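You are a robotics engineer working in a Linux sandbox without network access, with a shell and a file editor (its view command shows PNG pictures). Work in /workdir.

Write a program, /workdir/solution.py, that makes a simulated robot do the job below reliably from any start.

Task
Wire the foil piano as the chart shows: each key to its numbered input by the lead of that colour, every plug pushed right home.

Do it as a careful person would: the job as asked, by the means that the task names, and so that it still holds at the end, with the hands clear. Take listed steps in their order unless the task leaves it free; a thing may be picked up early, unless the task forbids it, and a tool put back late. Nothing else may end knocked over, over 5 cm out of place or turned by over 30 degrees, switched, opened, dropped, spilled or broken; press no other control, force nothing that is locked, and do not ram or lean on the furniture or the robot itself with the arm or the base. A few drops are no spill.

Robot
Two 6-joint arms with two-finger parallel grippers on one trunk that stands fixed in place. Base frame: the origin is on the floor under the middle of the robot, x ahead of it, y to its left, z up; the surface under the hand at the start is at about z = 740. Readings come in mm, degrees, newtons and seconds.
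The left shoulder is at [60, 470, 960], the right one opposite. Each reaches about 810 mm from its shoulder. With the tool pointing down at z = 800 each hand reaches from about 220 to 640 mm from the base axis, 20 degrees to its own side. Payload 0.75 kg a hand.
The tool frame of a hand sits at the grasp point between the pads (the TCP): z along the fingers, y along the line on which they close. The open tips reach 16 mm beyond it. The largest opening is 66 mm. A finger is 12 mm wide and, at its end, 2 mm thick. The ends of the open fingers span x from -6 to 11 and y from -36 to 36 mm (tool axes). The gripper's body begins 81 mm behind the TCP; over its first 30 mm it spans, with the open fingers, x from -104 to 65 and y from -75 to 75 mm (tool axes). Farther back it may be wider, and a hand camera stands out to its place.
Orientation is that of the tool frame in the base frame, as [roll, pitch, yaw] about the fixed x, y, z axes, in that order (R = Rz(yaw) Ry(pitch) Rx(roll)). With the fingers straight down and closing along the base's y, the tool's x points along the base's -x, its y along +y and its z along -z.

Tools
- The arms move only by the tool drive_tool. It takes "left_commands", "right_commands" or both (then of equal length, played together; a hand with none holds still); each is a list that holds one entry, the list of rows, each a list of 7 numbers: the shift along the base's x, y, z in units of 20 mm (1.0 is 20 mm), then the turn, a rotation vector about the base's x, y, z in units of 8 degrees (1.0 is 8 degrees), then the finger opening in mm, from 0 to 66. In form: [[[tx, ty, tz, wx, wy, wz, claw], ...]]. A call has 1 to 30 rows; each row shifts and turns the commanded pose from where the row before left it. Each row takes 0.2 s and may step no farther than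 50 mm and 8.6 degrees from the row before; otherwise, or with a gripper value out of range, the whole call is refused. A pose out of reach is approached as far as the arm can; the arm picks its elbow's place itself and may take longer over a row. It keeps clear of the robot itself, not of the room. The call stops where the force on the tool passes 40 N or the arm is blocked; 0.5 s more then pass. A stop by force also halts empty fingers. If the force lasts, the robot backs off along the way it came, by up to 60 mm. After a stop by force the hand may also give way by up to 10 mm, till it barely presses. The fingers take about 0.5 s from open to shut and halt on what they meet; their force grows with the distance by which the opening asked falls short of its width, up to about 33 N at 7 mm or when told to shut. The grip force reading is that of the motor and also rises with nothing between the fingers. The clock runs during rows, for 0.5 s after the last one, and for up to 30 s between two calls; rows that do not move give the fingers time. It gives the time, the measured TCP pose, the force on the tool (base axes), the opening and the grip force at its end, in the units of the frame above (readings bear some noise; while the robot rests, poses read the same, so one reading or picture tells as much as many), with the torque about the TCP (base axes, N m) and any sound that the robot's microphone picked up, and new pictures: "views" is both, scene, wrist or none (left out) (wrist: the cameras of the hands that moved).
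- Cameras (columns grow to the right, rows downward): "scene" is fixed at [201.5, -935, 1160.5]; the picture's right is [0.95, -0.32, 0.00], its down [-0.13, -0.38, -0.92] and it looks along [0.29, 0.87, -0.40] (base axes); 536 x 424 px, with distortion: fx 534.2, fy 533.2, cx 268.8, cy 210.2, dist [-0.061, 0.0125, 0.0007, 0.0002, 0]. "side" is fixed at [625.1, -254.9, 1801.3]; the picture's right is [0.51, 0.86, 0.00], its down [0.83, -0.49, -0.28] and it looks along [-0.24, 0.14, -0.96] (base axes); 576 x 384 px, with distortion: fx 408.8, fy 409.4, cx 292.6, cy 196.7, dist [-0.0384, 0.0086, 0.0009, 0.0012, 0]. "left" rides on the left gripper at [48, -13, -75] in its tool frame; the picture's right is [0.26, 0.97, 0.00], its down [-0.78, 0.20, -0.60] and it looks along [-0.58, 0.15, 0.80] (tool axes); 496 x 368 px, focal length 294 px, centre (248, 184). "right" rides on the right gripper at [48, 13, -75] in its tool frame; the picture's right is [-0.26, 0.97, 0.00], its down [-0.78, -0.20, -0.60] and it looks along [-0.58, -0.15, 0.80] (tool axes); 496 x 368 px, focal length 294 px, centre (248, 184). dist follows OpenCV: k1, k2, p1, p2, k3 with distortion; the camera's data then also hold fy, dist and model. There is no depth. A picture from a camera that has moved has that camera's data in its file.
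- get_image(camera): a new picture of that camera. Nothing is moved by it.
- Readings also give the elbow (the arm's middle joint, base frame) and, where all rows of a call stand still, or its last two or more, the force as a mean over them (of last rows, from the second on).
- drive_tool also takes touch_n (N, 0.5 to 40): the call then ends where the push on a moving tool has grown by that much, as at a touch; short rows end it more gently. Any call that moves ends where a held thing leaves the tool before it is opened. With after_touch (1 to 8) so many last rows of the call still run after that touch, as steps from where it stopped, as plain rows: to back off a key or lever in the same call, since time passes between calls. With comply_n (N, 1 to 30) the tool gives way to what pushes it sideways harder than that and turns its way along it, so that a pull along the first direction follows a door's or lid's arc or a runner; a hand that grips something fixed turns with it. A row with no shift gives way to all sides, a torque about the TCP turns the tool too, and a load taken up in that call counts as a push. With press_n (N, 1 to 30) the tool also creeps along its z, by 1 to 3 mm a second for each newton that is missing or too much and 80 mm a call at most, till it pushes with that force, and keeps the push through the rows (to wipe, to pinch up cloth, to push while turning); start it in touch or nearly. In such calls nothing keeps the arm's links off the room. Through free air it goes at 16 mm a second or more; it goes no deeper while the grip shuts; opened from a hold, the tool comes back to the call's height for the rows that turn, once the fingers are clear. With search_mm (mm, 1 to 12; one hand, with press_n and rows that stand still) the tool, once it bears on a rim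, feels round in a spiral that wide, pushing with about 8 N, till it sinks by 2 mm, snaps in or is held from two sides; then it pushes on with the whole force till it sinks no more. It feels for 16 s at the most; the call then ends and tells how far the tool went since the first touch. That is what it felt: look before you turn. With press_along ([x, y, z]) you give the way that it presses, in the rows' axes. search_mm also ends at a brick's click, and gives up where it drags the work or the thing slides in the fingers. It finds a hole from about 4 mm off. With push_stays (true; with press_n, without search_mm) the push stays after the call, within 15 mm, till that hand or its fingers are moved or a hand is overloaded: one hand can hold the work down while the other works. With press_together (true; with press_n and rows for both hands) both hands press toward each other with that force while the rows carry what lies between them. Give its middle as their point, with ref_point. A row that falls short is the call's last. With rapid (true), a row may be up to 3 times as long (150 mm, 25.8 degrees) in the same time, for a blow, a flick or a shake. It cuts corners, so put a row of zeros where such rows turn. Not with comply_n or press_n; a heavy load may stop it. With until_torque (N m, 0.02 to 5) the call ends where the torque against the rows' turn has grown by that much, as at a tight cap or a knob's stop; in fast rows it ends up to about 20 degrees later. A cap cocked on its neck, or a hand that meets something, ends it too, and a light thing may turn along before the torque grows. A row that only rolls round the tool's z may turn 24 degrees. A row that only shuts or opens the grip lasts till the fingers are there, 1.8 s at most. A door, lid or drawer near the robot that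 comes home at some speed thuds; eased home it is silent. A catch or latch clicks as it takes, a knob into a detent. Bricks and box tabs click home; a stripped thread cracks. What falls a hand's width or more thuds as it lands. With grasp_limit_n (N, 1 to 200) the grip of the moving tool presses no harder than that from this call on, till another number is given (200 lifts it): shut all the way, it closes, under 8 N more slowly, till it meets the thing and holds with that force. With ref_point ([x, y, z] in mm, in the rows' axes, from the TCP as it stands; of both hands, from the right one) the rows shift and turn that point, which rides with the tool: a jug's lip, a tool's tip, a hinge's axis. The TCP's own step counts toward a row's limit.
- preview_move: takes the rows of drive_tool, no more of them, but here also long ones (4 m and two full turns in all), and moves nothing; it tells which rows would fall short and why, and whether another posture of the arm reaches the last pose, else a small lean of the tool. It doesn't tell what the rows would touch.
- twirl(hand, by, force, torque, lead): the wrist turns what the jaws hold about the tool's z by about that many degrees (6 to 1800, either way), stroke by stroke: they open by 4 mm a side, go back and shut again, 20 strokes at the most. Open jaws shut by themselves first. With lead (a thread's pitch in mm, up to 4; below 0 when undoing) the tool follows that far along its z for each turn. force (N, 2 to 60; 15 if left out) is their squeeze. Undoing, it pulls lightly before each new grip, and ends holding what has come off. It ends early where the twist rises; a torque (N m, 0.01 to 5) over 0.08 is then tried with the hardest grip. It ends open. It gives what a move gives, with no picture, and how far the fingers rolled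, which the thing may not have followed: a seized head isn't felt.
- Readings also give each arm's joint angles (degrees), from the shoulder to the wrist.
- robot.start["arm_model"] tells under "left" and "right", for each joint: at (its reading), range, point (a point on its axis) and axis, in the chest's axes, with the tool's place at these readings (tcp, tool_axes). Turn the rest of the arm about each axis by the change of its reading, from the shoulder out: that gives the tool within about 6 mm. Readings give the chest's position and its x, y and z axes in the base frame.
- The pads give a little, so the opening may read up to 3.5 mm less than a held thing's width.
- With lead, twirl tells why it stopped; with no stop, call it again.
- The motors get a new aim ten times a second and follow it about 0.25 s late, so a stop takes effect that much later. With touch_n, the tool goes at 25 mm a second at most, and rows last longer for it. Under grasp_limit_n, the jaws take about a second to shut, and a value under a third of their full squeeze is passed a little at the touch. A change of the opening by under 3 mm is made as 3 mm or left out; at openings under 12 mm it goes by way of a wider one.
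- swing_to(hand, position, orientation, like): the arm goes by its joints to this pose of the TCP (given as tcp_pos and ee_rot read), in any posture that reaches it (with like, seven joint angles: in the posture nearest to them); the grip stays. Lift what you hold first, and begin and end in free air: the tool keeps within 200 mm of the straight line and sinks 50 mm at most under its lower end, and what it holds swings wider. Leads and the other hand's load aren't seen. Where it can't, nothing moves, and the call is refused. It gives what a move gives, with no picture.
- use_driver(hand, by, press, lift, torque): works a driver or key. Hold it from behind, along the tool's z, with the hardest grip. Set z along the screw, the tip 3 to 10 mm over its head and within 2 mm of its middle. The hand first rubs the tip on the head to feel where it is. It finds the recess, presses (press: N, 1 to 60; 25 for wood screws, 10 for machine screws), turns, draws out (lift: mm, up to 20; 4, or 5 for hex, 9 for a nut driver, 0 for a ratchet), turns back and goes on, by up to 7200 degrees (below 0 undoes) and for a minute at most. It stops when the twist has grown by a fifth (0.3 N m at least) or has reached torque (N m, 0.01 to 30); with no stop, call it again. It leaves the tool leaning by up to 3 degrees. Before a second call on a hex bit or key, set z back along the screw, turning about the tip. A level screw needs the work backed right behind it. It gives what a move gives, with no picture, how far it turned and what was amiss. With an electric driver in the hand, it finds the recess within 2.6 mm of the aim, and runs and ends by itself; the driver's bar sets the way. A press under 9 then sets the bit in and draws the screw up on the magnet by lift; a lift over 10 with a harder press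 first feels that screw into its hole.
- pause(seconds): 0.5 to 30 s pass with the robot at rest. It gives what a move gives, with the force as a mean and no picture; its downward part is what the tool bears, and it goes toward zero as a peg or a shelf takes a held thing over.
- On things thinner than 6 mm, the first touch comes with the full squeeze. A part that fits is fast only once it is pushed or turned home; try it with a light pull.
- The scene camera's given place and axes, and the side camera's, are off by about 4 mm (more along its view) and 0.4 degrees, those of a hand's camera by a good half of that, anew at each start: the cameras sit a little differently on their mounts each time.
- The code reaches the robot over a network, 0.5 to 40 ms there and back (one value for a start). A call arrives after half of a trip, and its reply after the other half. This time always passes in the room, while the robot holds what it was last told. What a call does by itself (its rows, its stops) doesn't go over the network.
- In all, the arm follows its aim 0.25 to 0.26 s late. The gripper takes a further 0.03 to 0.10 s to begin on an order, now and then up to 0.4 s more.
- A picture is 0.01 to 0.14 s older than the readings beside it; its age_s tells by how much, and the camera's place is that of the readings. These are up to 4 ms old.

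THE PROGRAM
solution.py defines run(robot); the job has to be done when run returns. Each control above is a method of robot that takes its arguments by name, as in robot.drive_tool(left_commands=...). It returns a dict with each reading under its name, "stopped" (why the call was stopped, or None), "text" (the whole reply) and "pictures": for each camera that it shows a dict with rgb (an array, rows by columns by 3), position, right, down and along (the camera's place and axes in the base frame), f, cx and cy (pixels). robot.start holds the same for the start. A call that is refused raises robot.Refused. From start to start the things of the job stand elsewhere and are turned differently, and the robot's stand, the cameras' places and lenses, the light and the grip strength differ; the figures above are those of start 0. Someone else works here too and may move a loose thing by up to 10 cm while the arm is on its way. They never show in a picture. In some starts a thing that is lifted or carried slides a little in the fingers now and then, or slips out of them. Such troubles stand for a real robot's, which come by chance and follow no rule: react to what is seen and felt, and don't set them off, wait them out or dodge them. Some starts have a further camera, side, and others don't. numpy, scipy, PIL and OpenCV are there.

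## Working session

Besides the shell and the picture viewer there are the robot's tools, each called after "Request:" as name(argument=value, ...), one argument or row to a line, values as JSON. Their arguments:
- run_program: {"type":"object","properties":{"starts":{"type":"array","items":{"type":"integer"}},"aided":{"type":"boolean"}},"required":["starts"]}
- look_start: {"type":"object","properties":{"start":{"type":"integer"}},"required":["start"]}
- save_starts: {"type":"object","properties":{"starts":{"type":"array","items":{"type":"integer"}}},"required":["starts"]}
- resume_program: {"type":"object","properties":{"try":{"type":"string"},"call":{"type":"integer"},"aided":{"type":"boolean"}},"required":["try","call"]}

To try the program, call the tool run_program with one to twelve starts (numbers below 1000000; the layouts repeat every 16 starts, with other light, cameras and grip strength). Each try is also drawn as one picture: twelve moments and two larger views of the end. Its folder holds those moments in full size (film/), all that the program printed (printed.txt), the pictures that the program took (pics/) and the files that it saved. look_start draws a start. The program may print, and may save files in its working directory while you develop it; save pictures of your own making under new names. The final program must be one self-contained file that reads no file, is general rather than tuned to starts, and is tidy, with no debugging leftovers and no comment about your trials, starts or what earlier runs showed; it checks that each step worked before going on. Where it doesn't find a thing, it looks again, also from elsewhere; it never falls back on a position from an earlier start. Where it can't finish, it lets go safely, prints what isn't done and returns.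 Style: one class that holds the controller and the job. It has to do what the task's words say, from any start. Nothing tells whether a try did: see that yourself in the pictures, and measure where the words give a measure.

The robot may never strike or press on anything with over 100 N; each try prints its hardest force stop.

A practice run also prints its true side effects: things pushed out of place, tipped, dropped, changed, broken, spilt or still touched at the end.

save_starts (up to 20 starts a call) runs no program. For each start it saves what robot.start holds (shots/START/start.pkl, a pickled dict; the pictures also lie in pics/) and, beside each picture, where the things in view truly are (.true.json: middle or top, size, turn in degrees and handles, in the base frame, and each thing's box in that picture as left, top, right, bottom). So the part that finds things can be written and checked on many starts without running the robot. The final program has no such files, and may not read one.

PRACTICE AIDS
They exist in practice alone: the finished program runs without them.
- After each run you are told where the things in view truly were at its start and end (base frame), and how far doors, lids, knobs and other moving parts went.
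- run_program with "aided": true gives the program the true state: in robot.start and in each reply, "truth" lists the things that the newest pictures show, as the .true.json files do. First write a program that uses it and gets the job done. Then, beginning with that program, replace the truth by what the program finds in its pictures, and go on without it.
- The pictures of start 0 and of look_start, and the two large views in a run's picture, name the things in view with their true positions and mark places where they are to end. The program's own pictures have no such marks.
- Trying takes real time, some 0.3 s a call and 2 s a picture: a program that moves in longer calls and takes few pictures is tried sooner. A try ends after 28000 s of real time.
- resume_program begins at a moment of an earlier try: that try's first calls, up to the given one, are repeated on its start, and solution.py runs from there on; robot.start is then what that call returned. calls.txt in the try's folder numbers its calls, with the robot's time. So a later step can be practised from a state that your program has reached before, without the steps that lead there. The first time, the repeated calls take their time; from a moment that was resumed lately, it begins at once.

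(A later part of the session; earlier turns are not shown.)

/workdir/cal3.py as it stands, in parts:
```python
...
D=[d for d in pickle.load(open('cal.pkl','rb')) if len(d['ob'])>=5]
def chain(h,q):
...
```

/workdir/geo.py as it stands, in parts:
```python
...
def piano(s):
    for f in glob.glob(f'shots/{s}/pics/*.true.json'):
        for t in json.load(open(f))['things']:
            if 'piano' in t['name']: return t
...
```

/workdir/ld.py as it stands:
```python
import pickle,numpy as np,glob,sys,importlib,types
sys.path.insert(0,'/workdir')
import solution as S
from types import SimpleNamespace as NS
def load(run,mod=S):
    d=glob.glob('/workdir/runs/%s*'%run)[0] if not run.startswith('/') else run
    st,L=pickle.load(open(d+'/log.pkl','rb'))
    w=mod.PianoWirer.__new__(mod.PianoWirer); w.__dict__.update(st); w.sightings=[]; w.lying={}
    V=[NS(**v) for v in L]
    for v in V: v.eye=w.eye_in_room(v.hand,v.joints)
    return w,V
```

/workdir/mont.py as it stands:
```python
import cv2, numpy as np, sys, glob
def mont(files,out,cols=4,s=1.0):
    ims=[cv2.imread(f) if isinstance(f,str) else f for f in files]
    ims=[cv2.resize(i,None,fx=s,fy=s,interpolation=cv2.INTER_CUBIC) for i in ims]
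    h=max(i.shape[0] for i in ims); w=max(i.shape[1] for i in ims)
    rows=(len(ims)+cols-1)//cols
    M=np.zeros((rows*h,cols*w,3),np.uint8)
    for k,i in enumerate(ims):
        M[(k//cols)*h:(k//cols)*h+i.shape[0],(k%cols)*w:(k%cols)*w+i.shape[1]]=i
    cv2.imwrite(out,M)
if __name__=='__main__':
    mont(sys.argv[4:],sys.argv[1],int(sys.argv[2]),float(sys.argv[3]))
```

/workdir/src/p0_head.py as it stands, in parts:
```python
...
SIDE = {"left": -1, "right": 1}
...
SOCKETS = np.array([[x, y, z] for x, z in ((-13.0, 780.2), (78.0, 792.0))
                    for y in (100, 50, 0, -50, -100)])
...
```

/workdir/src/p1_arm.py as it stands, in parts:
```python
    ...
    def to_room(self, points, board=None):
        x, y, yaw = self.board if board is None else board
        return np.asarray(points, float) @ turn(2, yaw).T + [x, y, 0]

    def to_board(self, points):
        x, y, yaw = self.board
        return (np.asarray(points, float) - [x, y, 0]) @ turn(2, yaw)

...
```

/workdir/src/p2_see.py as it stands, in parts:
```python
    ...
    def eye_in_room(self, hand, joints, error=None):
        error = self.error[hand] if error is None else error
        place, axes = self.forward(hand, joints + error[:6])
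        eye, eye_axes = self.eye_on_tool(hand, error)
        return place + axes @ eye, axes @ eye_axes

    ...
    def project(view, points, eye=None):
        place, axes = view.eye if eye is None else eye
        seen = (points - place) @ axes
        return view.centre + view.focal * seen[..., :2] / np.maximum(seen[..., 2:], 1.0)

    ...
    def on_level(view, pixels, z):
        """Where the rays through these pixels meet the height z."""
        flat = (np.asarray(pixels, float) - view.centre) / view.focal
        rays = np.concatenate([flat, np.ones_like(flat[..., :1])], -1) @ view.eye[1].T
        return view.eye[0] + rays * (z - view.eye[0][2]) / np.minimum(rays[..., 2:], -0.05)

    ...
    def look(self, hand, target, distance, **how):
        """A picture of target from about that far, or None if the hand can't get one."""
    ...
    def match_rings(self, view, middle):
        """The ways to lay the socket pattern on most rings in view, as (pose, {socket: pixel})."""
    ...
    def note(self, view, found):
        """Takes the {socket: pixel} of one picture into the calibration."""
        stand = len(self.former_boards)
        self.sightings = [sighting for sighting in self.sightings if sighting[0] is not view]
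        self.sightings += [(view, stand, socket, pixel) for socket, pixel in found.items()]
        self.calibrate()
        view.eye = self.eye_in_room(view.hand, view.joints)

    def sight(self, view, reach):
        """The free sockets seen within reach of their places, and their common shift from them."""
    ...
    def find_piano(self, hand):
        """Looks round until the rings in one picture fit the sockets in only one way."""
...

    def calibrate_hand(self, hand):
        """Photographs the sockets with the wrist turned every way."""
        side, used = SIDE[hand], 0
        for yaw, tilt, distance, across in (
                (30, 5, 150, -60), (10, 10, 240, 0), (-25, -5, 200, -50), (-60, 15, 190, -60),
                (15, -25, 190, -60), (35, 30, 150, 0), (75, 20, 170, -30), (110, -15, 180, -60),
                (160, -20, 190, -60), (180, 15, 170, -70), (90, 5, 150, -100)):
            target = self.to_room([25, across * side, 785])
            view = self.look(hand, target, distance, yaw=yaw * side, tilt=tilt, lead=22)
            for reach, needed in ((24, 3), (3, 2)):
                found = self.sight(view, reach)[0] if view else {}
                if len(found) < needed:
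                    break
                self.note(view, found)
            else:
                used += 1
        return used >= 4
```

```bash
cd /workdir && cat > t5.py <<'E'
from ld import *
np.set_printoptions(precision=1)
for run in sys.argv[1:]:
    w,V=load(run); w.error={h:np.zeros(12) for h in S.SIDE}; w.board=None; w.former_boards=[]
    for v in V:
        v.eye=w.eye_in_room(v.hand,v.joints)
        if v.tag=='find':
            ways=w.match_rings(v,w.on_level(v,[248,68],780))
            if len(ways)==1 and len(ways[0][1])>=6: w.board=ways[0][0]; w.note(v,ways[0][1])
        if v.tag=='cal':
            o=[]
            if v.hand=='left': print('   ways',[(b.round(),sorted(h)) for b,h in w.match_rings(v,w.to_room([25,50,0]))])
            for reach,need in((24,3),(3,2)):
                f,sh=w.sight(v,reach); o+=[list(f),sh]
                if len(f)<need: break
                w.note(v,f)
            if v.hand=='left':print(v.n,v.hand,o,w.error[v.hand][:9],w.board)
E
python3 t5.py 012_start121 012_start120
```

```text
   ways [(array([448., -22.,   1.]), [1, 2, 5, 6, 7]), (array([447.,  25.,   1.]), [2, 3, 6, 7, 8]), (array([446.,  73.,   1.]), [3, 4, 7, 8, 9])]
12 left [[1, 2, 6, 7], array([ -9.2, -21.8,   0. ]), [1, 2, 6, 7], array([-0. , -0.2,  0. ])] [-1.1 -0.6 -0.1 -2.3 -0.2 -1.2  0.7  1.  -1.6] [469.3 -16.    1.9]
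   ways [(array([481.,  40.,   0.]), [0, 1, 2, 3, 4, 9])]
13 left [[0, 1, 2, 3, 7, 8], array([13.3, -0.4,  0. ]), [0, 1, 2, 3, 6, 7, 8], array([0.4, 0.3, 0. ])] [-1.7 -0.   0.3  0.4 -2.7 -2.4  2.7  8.8 -6.2] [472.2 -19.1   1.7]
   ways [(array([464.,  27.,   1.]), [0, 1, 2, 5, 6, 7]), (array([463.,  80.,   1.]), [1, 2, 3, 6, 7, 8]), (array([462., 132.,   1.]), [2, 3, 4, 7, 8, 9])]
14 left [[0, 1, 5, 6], array([-3.7, -2.9,  0. ]), [0, 1, 5, 6], array([-0.6, -0.6,  0. ])] [-2.2  0.1  0.4  1.  -2.9 -3.9 -2.4  6.1 -6.8] [475.6 -22.4   1.3]
   ways [(array([469.,  27.,  -0.]), [0, 1, 2, 5, 6, 7]), (array([469.,  79.,  -0.]), [1, 2, 3, 6, 7, 8]), (array([469., 130.,  -0.]), [2, 3, 4, 7, 8, 9])]
15 left [[0, 1, 5, 6], array([-2.2, -1. ,  0. ]), [0, 1, 5, 6], array([-0.6, -0.3,  0. ])] [-1.9  0.   0.3  0.4 -2.2 -3.1 -2.4  6.1 -5.2] [473.5 -20.6   1.6]
   ways [(array([472.,  32.,   0.]), [0, 1, 2, 3, 4, 6, 7, 8])]
16 left [[0, 1, 2, 3, 5, 6, 7], array([0.3, 0.1, 0. ]), [0, 1, 2, 3, 5, 6, 7], array([0.1, 0.1, 0. ])] [-2.  -0.1  0.4  0.6 -2.3 -3.4 -2.3  6.2 -4.4] [474.1 -21.2   1.5]
   ways [(array([478., -22.,   1.]), [1, 2, 3, 5, 6, 7, 8]), (array([477.,  28.,   1.]), [2, 3, 4, 6, 7, 8, 9])]
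17 left [[1, 2, 3, 5, 6, 7, 8], array([ 4.1, -1.2,  0. ]), [1, 2, 3, 5, 6, 7, 8], array([0.2, 0.1, 0. ])] [-1.9  0.1  0.8  0.5 -2.9 -3.3 -5.1  4.9 -7.6] [476.1 -23.2   1.3]
   ways [(array([475., -28.,   2.]), [0, 1, 2, 3, 5, 6, 7, 8]), (array([473.,  22.,   2.]), [1, 2, 3, 4, 6, 7, 8, 9])]
18 left [[0, 1, 2, 3, 5, 6, 7, 8], array([-1.6, -5.2,  0. ]), [0, 1, 2, 3, 5, 6, 7, 8], array([-0.1, -0.6,  0. ])] [-2.   0.2 -0.7  0.2 -1.6 -3.1 -2.   3.2 -2.8] [475.8 -23.3   1.4]
   ways [(array([481., -25.,   3.]), [0, 1, 2, 7, 8]), (array([478.,  26.,   3.]), [1, 2, 3, 8, 9])]
19 left [[0, 1, 2, 7, 8], array([ 5. , -0.2,  0. ]), [0, 1, 2, 7], array([ 0.7, -0.5,  0. ])] [-2.   0.7 -0.7  0.2 -2.4 -3.4 -3.8  3.2 -5.9] [478.  -25.5   1.2]
   ways [(array([475.,  22.,   1.]), [1, 2, 3, 4, 5, 6, 7, 8, 9])]
20 left [[0, 1, 2, 3, 5, 6, 7, 8], array([-1.7, -3. ,  0. ]), [0, 3, 5, 6, 7, 8], array([-1.3, -1. ,  0. ])] [-2.   0.6 -0.8  0.2 -2.2 -3.2 -2.8  3.3 -3.6] [478.1 -26.1   1.3]
   ways [(array([ 445., -127.,    6.]), [0, 1, 2]), (array([440., -76.,   6.]), [1, 2, 3]), (array([435., -25.,   6.]), [2, 3, 4])]
12 left [[0, 1, 2], array([-4.9,  1. ,  0. ]), [0, 1, 2], array([-0. , -0.1,  0. ])] [-0.3  0.3  0.1 -0.5 -0.4  0.7 -0.2 -0.1  1.3] [ 447.6 -123.7    6.3]
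   ways [(array([ 451., -127.,    7.]), [0, 1, 2, 5, 6, 7]), (array([445., -76.,   7.]), [1, 2, 3, 6, 7, 8]), (array([439., -26.,   7.]), [2, 3, 4, 7, 8, 9])]
13 left [[0, 1, 2, 5, 6, 7, 8], array([ 3.6, -0.5,  0. ]), [0, 1, 2, 5, 6, 7, 8], array([-0. , -0.1,  0. ])] [-0.3 -0.  -0.   0.6  1.4  1.3 -1.1 -0.4  2.1] [ 442.7 -118.3    7.1]
   ways [(array([ 444., -117.,    8.]), [0, 1, 2, 3, 5, 6, 7]), (array([437., -68.,   8.]), [1, 2, 3, 4, 6, 7, 8])]
14 left [[0, 1, 2, 3, 5, 6, 7], array([0.2, 1.3, 0. ]), [0, 1, 2, 3, 5, 6, 7], array([0., 0., 0.])] [-0.2 -0.   0.1  0.3  1.2  1.5 -0.3  0.2  1. ] [ 442.1 -117.5    7.2]
   ways [(array([ 442., -117.,    7.]), [1, 5, 6, 7, 8]), (array([435., -67.,   7.]), [2, 6, 7, 8, 9])]
15 left [[1, 5, 6, 7, 8], array([-0.5,  0.7,  0. ]), [1, 5, 6, 7, 8], array([-0. ,  0.1,  0. ])] [-0.2 -0.1  0.2  0.4  1.4  1.9  0.3  0.8  0. ] [ 440.3 -115.7    7.5]
   ways [(array([ 441., -112.,    7.]), [1, 2, 3, 4, 5, 6, 7, 8, 9])]
16 left [[1, 2, 3, 4, 5, 6, 7, 8, 9], array([-0.3,  2.8,  0. ]), [1, 2, 3, 4, 5, 6, 7, 8, 9], array([-0.1,  0.3,  0. ])] [-0.1 -0.3  0.3  0.5  1.1  1.7 -0.9  2.   2. ] [ 441.8 -117.3    7.3]
   ways [(array([ 443., -116.,    7.]), [0, 1, 2, 3, 4, 5, 6, 7, 8, 9])]
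17 left [[0, 1, 2, 3, 4, 5, 6, 7, 8, 9], array([0.5, 1.2, 0. ]), [0, 1, 2, 3, 4, 5, 6, 7, 8, 9], array([0.1, 0.3, 0. ])] [-0.2 -0.2  0.4  0.7  1.1  1.6 -1.2  1.5  1.2] [ 441.7 -117.1    7.2]
   ways [(array([ 442., -118.,    7.]), [0, 1, 3, 4])]
18 left [[0, 1, 3, 4], array([-0.1, -0.5,  0. ]), [0, 1, 3, 4], array([-0. , -0.1,  0. ])] [-0.2 -0.1  0.3  0.8  1.2  1.5 -1.2  1.3  1. ] [ 441.7 -117.     7.2]
   ways [(array([ 442., -117.,    7.]), [0, 1, 2, 3, 4, 5, 6, 7, 8, 9])]
19 left [[0, 1, 2, 3, 4, 5, 6, 7, 8, 9], array([0.1, 0.2, 0. ]), [0, 1, 2, 3, 4, 5, 6, 7, 8, 9], array([0.1, 0.1, 0. ])] [-0.2 -0.2  0.3  0.8  1.2  1.5 -1.2  1.2  1. ] [ 441.7 -117.     7.2]
```

```bash
cd /workdir && python3 - <<'E'
s=open('src/p2_see.py').read()
a=s.index('    def calibrate_hand')
s=s[:a]+'''    def calibrate_hand(self, hand):
        """Photographs the sockets with the wrist turned every way."""
        side, views = SIDE[hand], []
        for yaw, tilt, distance, across in (
                (10, 10, 260, 0), (-25, -5, 200, -50), (-60, 15, 190, -60), (15, -25, 190, -60),
                (35, 30, 150, 0), (75, 20, 170, -30), (110, -15, 180, -60), (160, -20, 190, -60),
                (180, 15, 170, -70), (90, 5, 150, -100), (70, 0, 240, -40)):
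            target = self.to_room([25, across * side, 785])
            view = self.look(hand, target, distance, yaw=yaw * side, tilt=tilt, lead=22)
            if view:
                views.append(view)
                ways = self.match_rings(view, target)
                if len(ways) == 1 and len(ways[0][1]) >= 6:
                    self.note(view, ways[0][1])
        if not any(view.hand == hand for view, *_ in self.sightings) and not self.find_piano(hand):
            return False
        for reach in (16, 3):
            used = 0
            for view in views:
                view.eye = self.eye_in_room(hand, view.joints)
                found = self.sight(view, reach)[0]
                if len(found) >= 3:
                    self.note(view, found)
                    used += 1
        return used >= 4

'''
open('src/p2_see.py','w').write(s)
E
cat src/p0_head.py src/p1_arm.py src/p2_see.py src/dev0.py > solution.py
cat > t6.py <<'E'
from ld import *
from scipy.optimize import least_squares
from geo import piano
out={}
for s in range(112,124):
    w,V=load('012_start%d'%s); w.error={h:np.zeros(12) for h in S.SIDE}; w.board=None; w.former_boards=[]
    for h in('right','left'):
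        vs=[v for v in V if v.hand==h and v.tag in('find','cal')]; u=0
        for v in vs:
            v.eye=w.eye_in_room(h,v.joints); ways=w.match_rings(v,w.on_level(v,[248,88],780))
            if len(ways)==1 and len(ways[0][1])>=6:
                if w.board is None: w.board=ways[0][0]
                w.note(v,ways[0][1]); u+=1
        for reach in(16,3):
            for v in vs:
                v.eye=w.eye_in_room(h,v.joints); f=w.sight(v,reach)[0]
                if len(f)>=3: w.note(v,f)
        print(s,h,'unique',u,end=' ')
    print(w.board,piano(s%16)['centre'])
    out[s]=(dict(error=w.error,board=w.board),[(v.hand,v.n,v.joints,k,(p-v.centre)/v.focal) for v,_,k,p in w.sightings])
pickle.dump(out,open('cal2.pkl','wb'))
E
python3 t6.py
cat > t7.py <<'E'
from ld import *
from scipy.optimize import least_squares
from geo import piano
from cal3 import chain
np.set_printoptions(precision=1)
out=pickle.load(open('cal2.pkl','rb'))
for name in('plain','base','sag','free'):
  rms=[];err=[];sags=[];tabs=[]
  for s,(st,obs) in out.items():
    w,V=load('012_start%d'%s); t=piano(s%16); D={}
    for h in S.SIDE:
        o=[a for a in obs if a[0]==h]; J=np.array([a[2] for a in o]); D[h]=(J,S.SOCKETS[[a[3] for a in o]],np.array([a[4] for a in o]),np.array([chain(h,q)[4] for q in J]))
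    def res(x,raw=False):
        P=[]
        for i,h in enumerate(S.SIDE):
            e=x[3+i*21:24+i*21]; J,So,ray,tau=D[h]
            eyes,ax=w.eye_in_room(h,J+tau*e[15:21],e[:12]); seen=np.einsum('ni,nij->nj',w.to_room(So,x[:3])-eyes-e[12:15],ax)
            off=(seen[:,:2]/seen[:,2:]-ray).ravel()/.002; P.append(off*.002*294 if raw else off/(1+off**2)**.25)
        if raw: return P
        b={'plain':1e-3,'base':3,'sag':1e-3,'free':3}[name]; g=1 if name in('sag','free') else 1e-4
        return np.concatenate(P+[x[3:]/np.tile([.8,.6,.6,2.5,2,2.5,2,2,3.5,.2,.2,.2,b,b,b*.3,g*1e-3,g*.2,g*.2,g*2,g*2,g*2],2)])
    x0=np.r_[st['board'],st['error']['left'],np.zeros(9),st['error']['right'],np.zeros(9)]
    x=least_squares(res,x0,x_scale='jac').x
    rms+=[np.sqrt((p**2).mean()) for p in res(x,True)]; err.append(np.r_[x[:2]-t['centre'][:2],x[2]-t['yaw']-90]); sags+=[x[18:24],x[39:45]]
  print(name,np.round(np.array(rms)*100).astype(int),'board err mean',np.mean(err,0),'sd',np.std(err,0)); 
  if name in('sag','free'): print('   sag',np.round(np.mean(sags,0),3).tolist(),np.round(np.std(sags,0),3).tolist())
E
python3 t7.py
```

```text
112 right unique 6 112 left unique 3 [ 509.47 -149.62    6.02] [509.0, -148.0, 767.0]
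113 right unique 6 113 left unique 5 [410.47  -5.44  -4.67] [403.0, -1.0, 766.0]
114 right unique 5 114 left unique 6 [ 439.54 -180.34    2.25] [438.0, -179.0, 766.0]
115 right unique 6 115 left unique 5 [425.37 -64.82   4.64] [423.0, -64.0, 767.0]
116 right unique 7 116 left unique 3 [ 480.75 -137.25    2.45] [487.0, -137.0, 767.0]
117 right unique 6 117 left unique 4 [443.15  13.35   3.99] [436.0, 10.0, 767.0]
118 right unique 6 118 left unique 4 [410.1   49.6   -1.03] [405.0, 43.0, 766.0]
119 right unique 5 119 left unique 5 [421.36 -54.72   3.13] [421.0, -53.0, 766.0]
120 right unique 6 120 left unique 2 [ 441.66 -116.89    7.2 ] [444.0, -116.0, 766.0]
121 right unique 6 121 left unique 3 [458.94  -6.63   3.19] [452.0, 4.0, 766.0]
122 right unique 5 122 left unique 3 [ 460.25 -112.13   10.51] [457.0, -115.0, 766.0]
123 right unique 5 123 left unique 5 [405.37 -78.78  -2.6 ] [396.0, -80.0, 767.0]
plain [23 19 16 20 10 20 25 19 30 26 21 21 21 26 20 22 56 24 36 26 21 25 28 30] board err mean [ 3.  -0.6 -0.2] sd [4.4 4.1 0.7]
base [23 19 16 19 10 19 24 16 26 25 20 21 20 25 18 20 56 22 36 26 21 24 23 28] board err mean [ 3.  -0.6 -0.2] sd [4.3 4.  0.7]
sag [23 17 15 19  9 17 23 17 25 25 19 19 18 24 20 18 26 23 34 24 18 23 26 29] board err mean [ 3.  -0.6 -0.3] sd [4.2 3.9 0.7]
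   sag [-0.0, 0.0, -0.032, -0.074, -0.001, -0.026] [0.0, 0.024, 0.074, 0.279, 0.283, 0.106]
free [22 17 15 19  9 17 22 16 23 24 18 19 18 24 18 17 24 22 34 24 18 23 22 26] board err mean [ 3.1 -0.5 -0.2] sd [4.  3.9 0.7]
   sag [-0.0, 0.001, -0.029, -0.066, 0.014, -0.019] [0.0, 0.024, 0.065, 0.267, 0.283, 0.107]
```

```bash
cd /workdir && cat > t8.py <<'E'
from ld import *
import cv2
from mont import mont
from geo import piano
ims=[]
for s in range(112,124):
    w,V=load('012_start%d'%s)
    for h in('left','right'):
        v=[v for v in V if v.hand==h and v.tag=='survey'][0]; ims.append(v.rgb[...,::-1])
mont(ims,'v/a.png',6,.66)
ims=[]
for s in range(112,124):
    w,V=load('012_start%d'%s)
    for v in V:
        if v.tag=='chart': ims.append(v.rgb[...,::-1])
mont(ims,'v/b.png',6,.6)
print([t for t in V[-5].truth if 'chart' in t['name']])
for s in range(112,124):
    w,V=load('012_start%d'%s); t=[t for v in V for t in v.truth if 'wiring chart' in t['name']][0]; print(w.to_board(t['centre']),t['yaw']+90-w.board[2],t['size'],t.get('tilt'))
E
python3 t8.py
```

```text
[]Traceback (most recent call last):
  File "/workdir/t8.py", line 19, in <module>
    w,V=load('012_start%d'%s); t=[t for v in V for t in v.truth if 'wiring chart' in t['name']][0]; print(w.to_board(t['centre']),t['yaw']+90-w.board[2],t['size'],t.get('tilt'))
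                                 ~~~~~~~~~~~~~~~~~~~~~~~~~~~~~~~~~~~~~~~~~~~~~~~~~~~~~~~~~~~~~~^^^
IndexError: list index out of range
```

View /workdir/v/a.png

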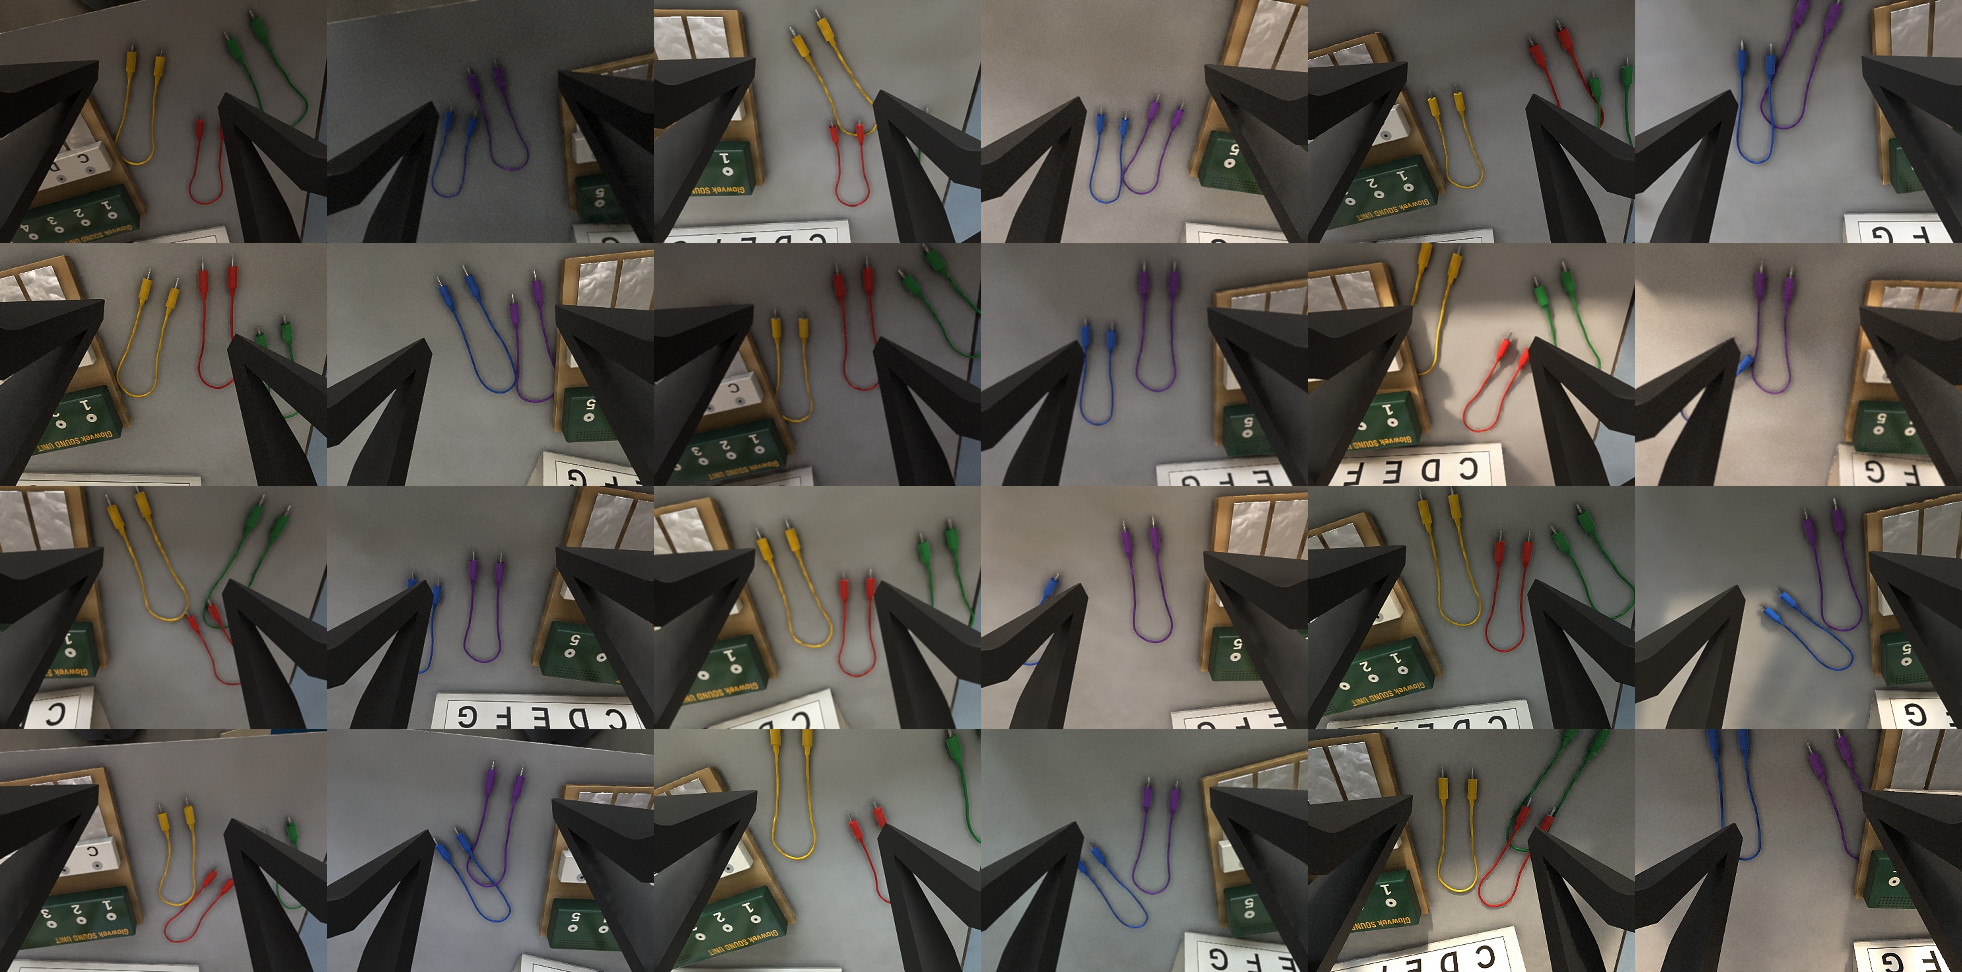

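View /workdir/v/b.png

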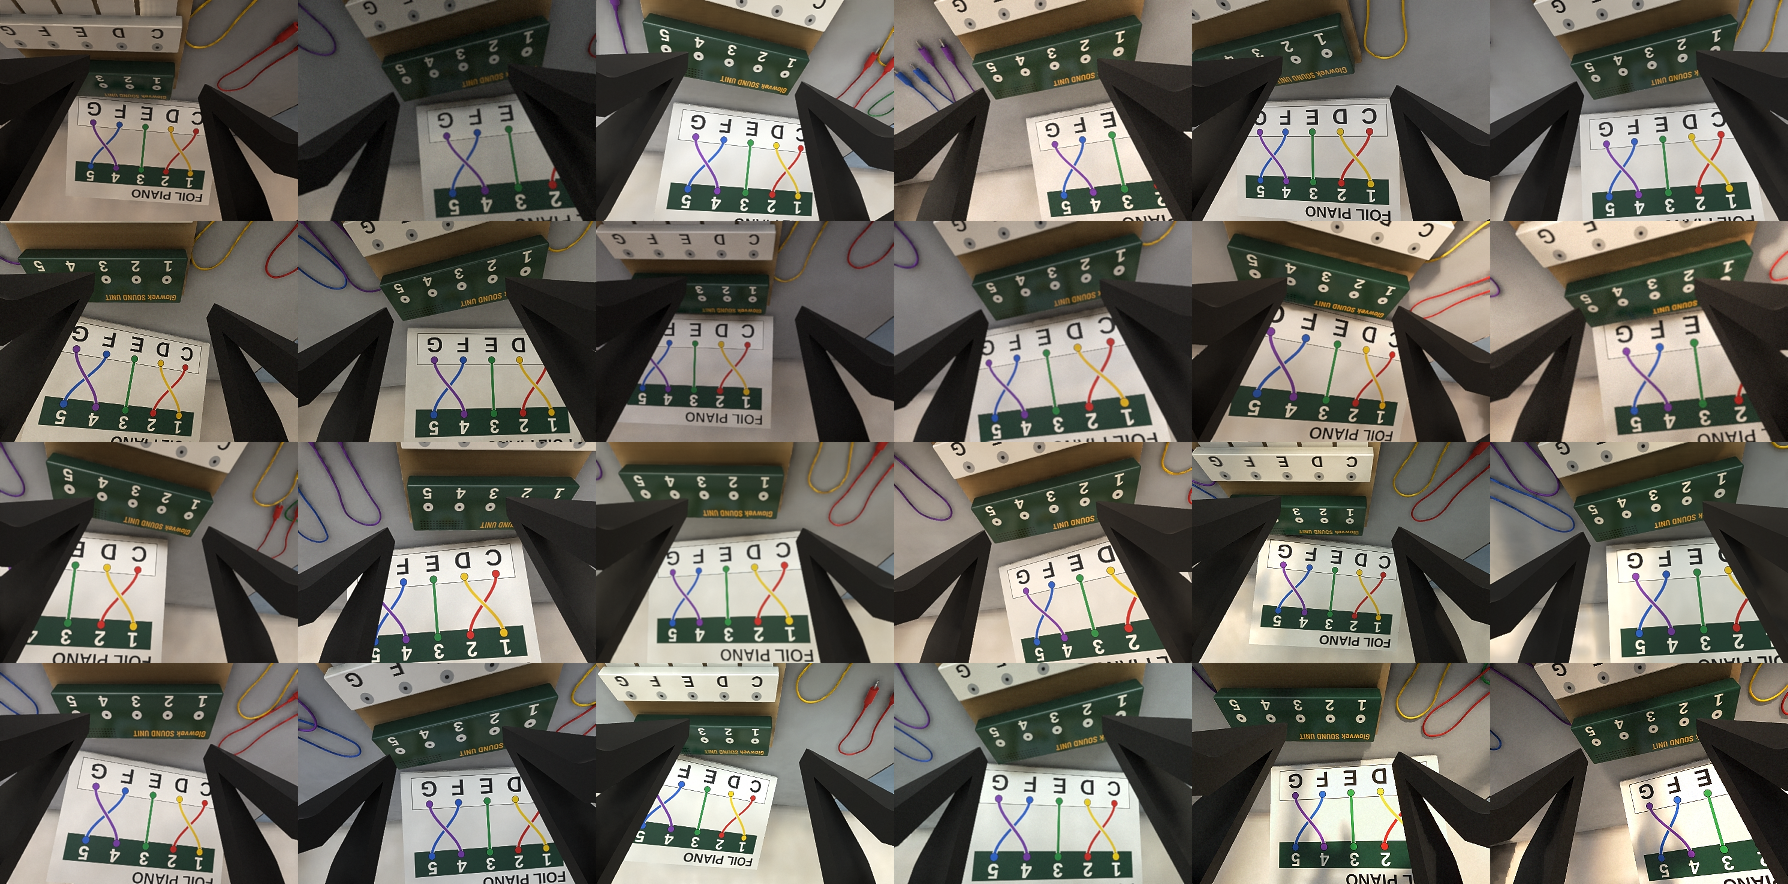

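```bash
cd /workdir && cat > t9.py <<'E'
from ld import *
import cv2
from mont import mont
from geo import piano
def white(w,V,h):
    c=[]
    for v in V:
        if v.hand==h and v.tag=='cal':
            for k in w.sight(v,3)[0]:
                if k<5:
                    for dy in(-14,14):
                        u=w.project(v,w.to_room(S.SOCKETS[k]+[0,dy,0])).round().astype(int)
                        if 2<u[0]<493 and 2<u[1]<365: p=v.rgb[u[1]-1:u[1]+2,u[0]-1:u[0]+2].reshape(-1,3).mean(0); c.append(p/p.mean())
    return np.median(c,0)
plot=np.full((600,1440,3),255,np.uint8); plot2=plot.copy()
for s in range(112,124):
    w,V=load('012_start%d'%s)
    for h in S.SIDE:
        W=white(w,V,h); tb=np.median([v.rgb[20:100,200:300].reshape(-1,3) for v in V if v.hand==h and v.tag=='survey'],(0,1))
        print(s,h,W.round(2).tolist(),(tb/tb.mean()/W).round(2).tolist(),tb.mean().round())
        for v in V:
            if v.hand==h and v.tag=='survey':
                im=cv2.GaussianBlur(v.rgb.astype(np.float32),(0,0),.8)/W.astype(np.float32)
                hsv=cv2.cvtColor(im/255,cv2.COLOR_RGB2HSV); m=hsv[...,2]>.08
                m&=(np.random.rand(*m.shape)<np.where(hsv[...,1]>.3,.1,.01))
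                H=((hsv[m][:,0]+30)%360*4).astype(int); Sa=(599-hsv[m][:,1]*590).astype(int)
                plot[Sa,H]=np.clip(im[m][:,::-1]*1.3,0,255)
for d in range(0,360,15): cv2.putText(plot,str(d-30),(d*4,595),0,.4,(0,0,0)); cv2.line(plot,(d*4,0),(d*4,580),(220,220,220))
for d in range(1,10): cv2.line(plot,(0,599-d*59),(1439,599-d*59),(220,220,220))
cv2.imwrite('v/a.png',plot)
E
python3 t9.py
```

```text
112 left [1.12, 1.0, 0.88] [0.99, 1.0, 1.02] 66.0
112 right [1.06, 1.01, 0.92] [0.97, 0.99, 1.05] 60.0
113 left [1.04, 1.01, 0.95] [1.0, 1.0, 1.0] 124.0
113 right [1.09, 1.01, 0.9] [1.0, 0.99, 1.01] 123.0
114 left [1.06, 1.01, 0.93] [0.99, 0.99, 1.02] 84.0
114 right [1.05, 1.01, 0.94] [0.96, 0.99, 1.05] 126.0
115 left [1.1, 1.02, 0.88] [0.98, 1.0, 1.03] 96.0
115 right [1.09, 1.02, 0.89] [0.96, 0.99, 1.06] 106.0
116 left [1.08, 1.0, 0.92] [0.99, 1.0, 1.02] 74.0
116 right [1.08, 1.0, 0.92] [0.96, 0.99, 1.06] 100.0
117 left [1.1, 1.01, 0.89] [1.06, 0.99, 0.93] 111.0
117 right [1.1, 1.01, 0.9] [0.99, 0.99, 1.02] 115.0
118 left [1.08, 1.01, 0.91] [0.99, 1.0, 1.02] 88.0
118 right [1.06, 1.01, 0.93] [0.98, 1.0, 1.01] 88.0
119 left [1.06, 1.02, 0.92] [1.0, 1.0, 1.0] 116.0
119 right [1.1, 1.01, 0.89] [0.99, 0.99, 1.02] 121.0
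120 left [1.08, 1.03, 0.89] [0.95, 1.01, 1.05] 82.0
120 right [1.09, 1.02, 0.89] [0.94, 0.99, 1.09] 85.0
121 left [1.05, 1.0, 0.95] [1.0, 0.99, 1.0] 107.0
121 right [1.02, 1.0, 0.98] [0.98, 0.99, 1.03] 105.0
122 left [1.04, 1.03, 0.94] [1.0, 1.0, 1.0] 118.0
122 right [1.03, 1.03, 0.94] [0.98, 1.0, 1.03] 104.0
123 left [1.09, 1.02, 0.89] [0.96, 1.0, 1.05] 74.0
123 right [1.11, 1.01, 0.87] [0.95, 0.99, 1.08] 96.0
```

View /workdir/v/a.png

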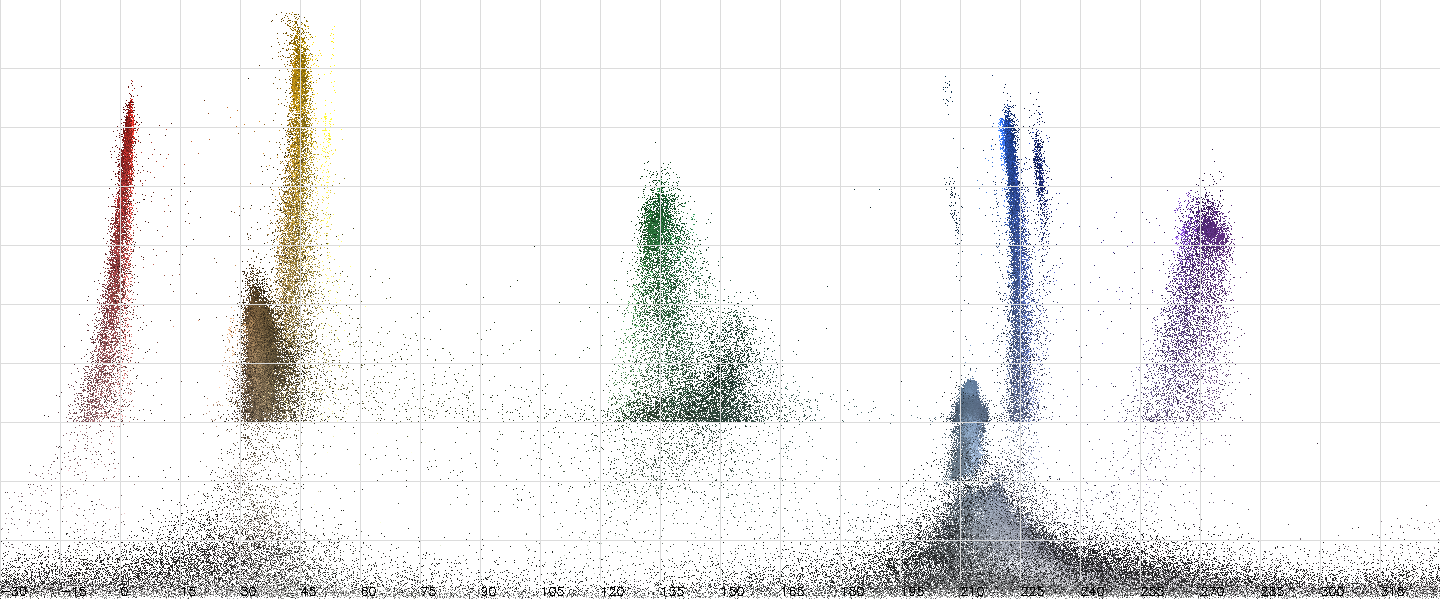

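```bash
cd /workdir && python3 - <<'E'
import cv2,numpy as np
from mont import mont
fs=['runs/002_start0/pics/037_right.png','runs/005_start0/pics/006_right.png','runs/005_start0/pics/012_right.png','runs/007_start0/pics/034_right.png','runs/007_start0/pics/039_right.png']
ims=[np.clip(cv2.imread(f)[20:260,190:320]*1.8,0,255).astype(np.uint8) for f in fs]
mont(ims,'v/a.png',5,3)
E
```

```text
(no output)
```

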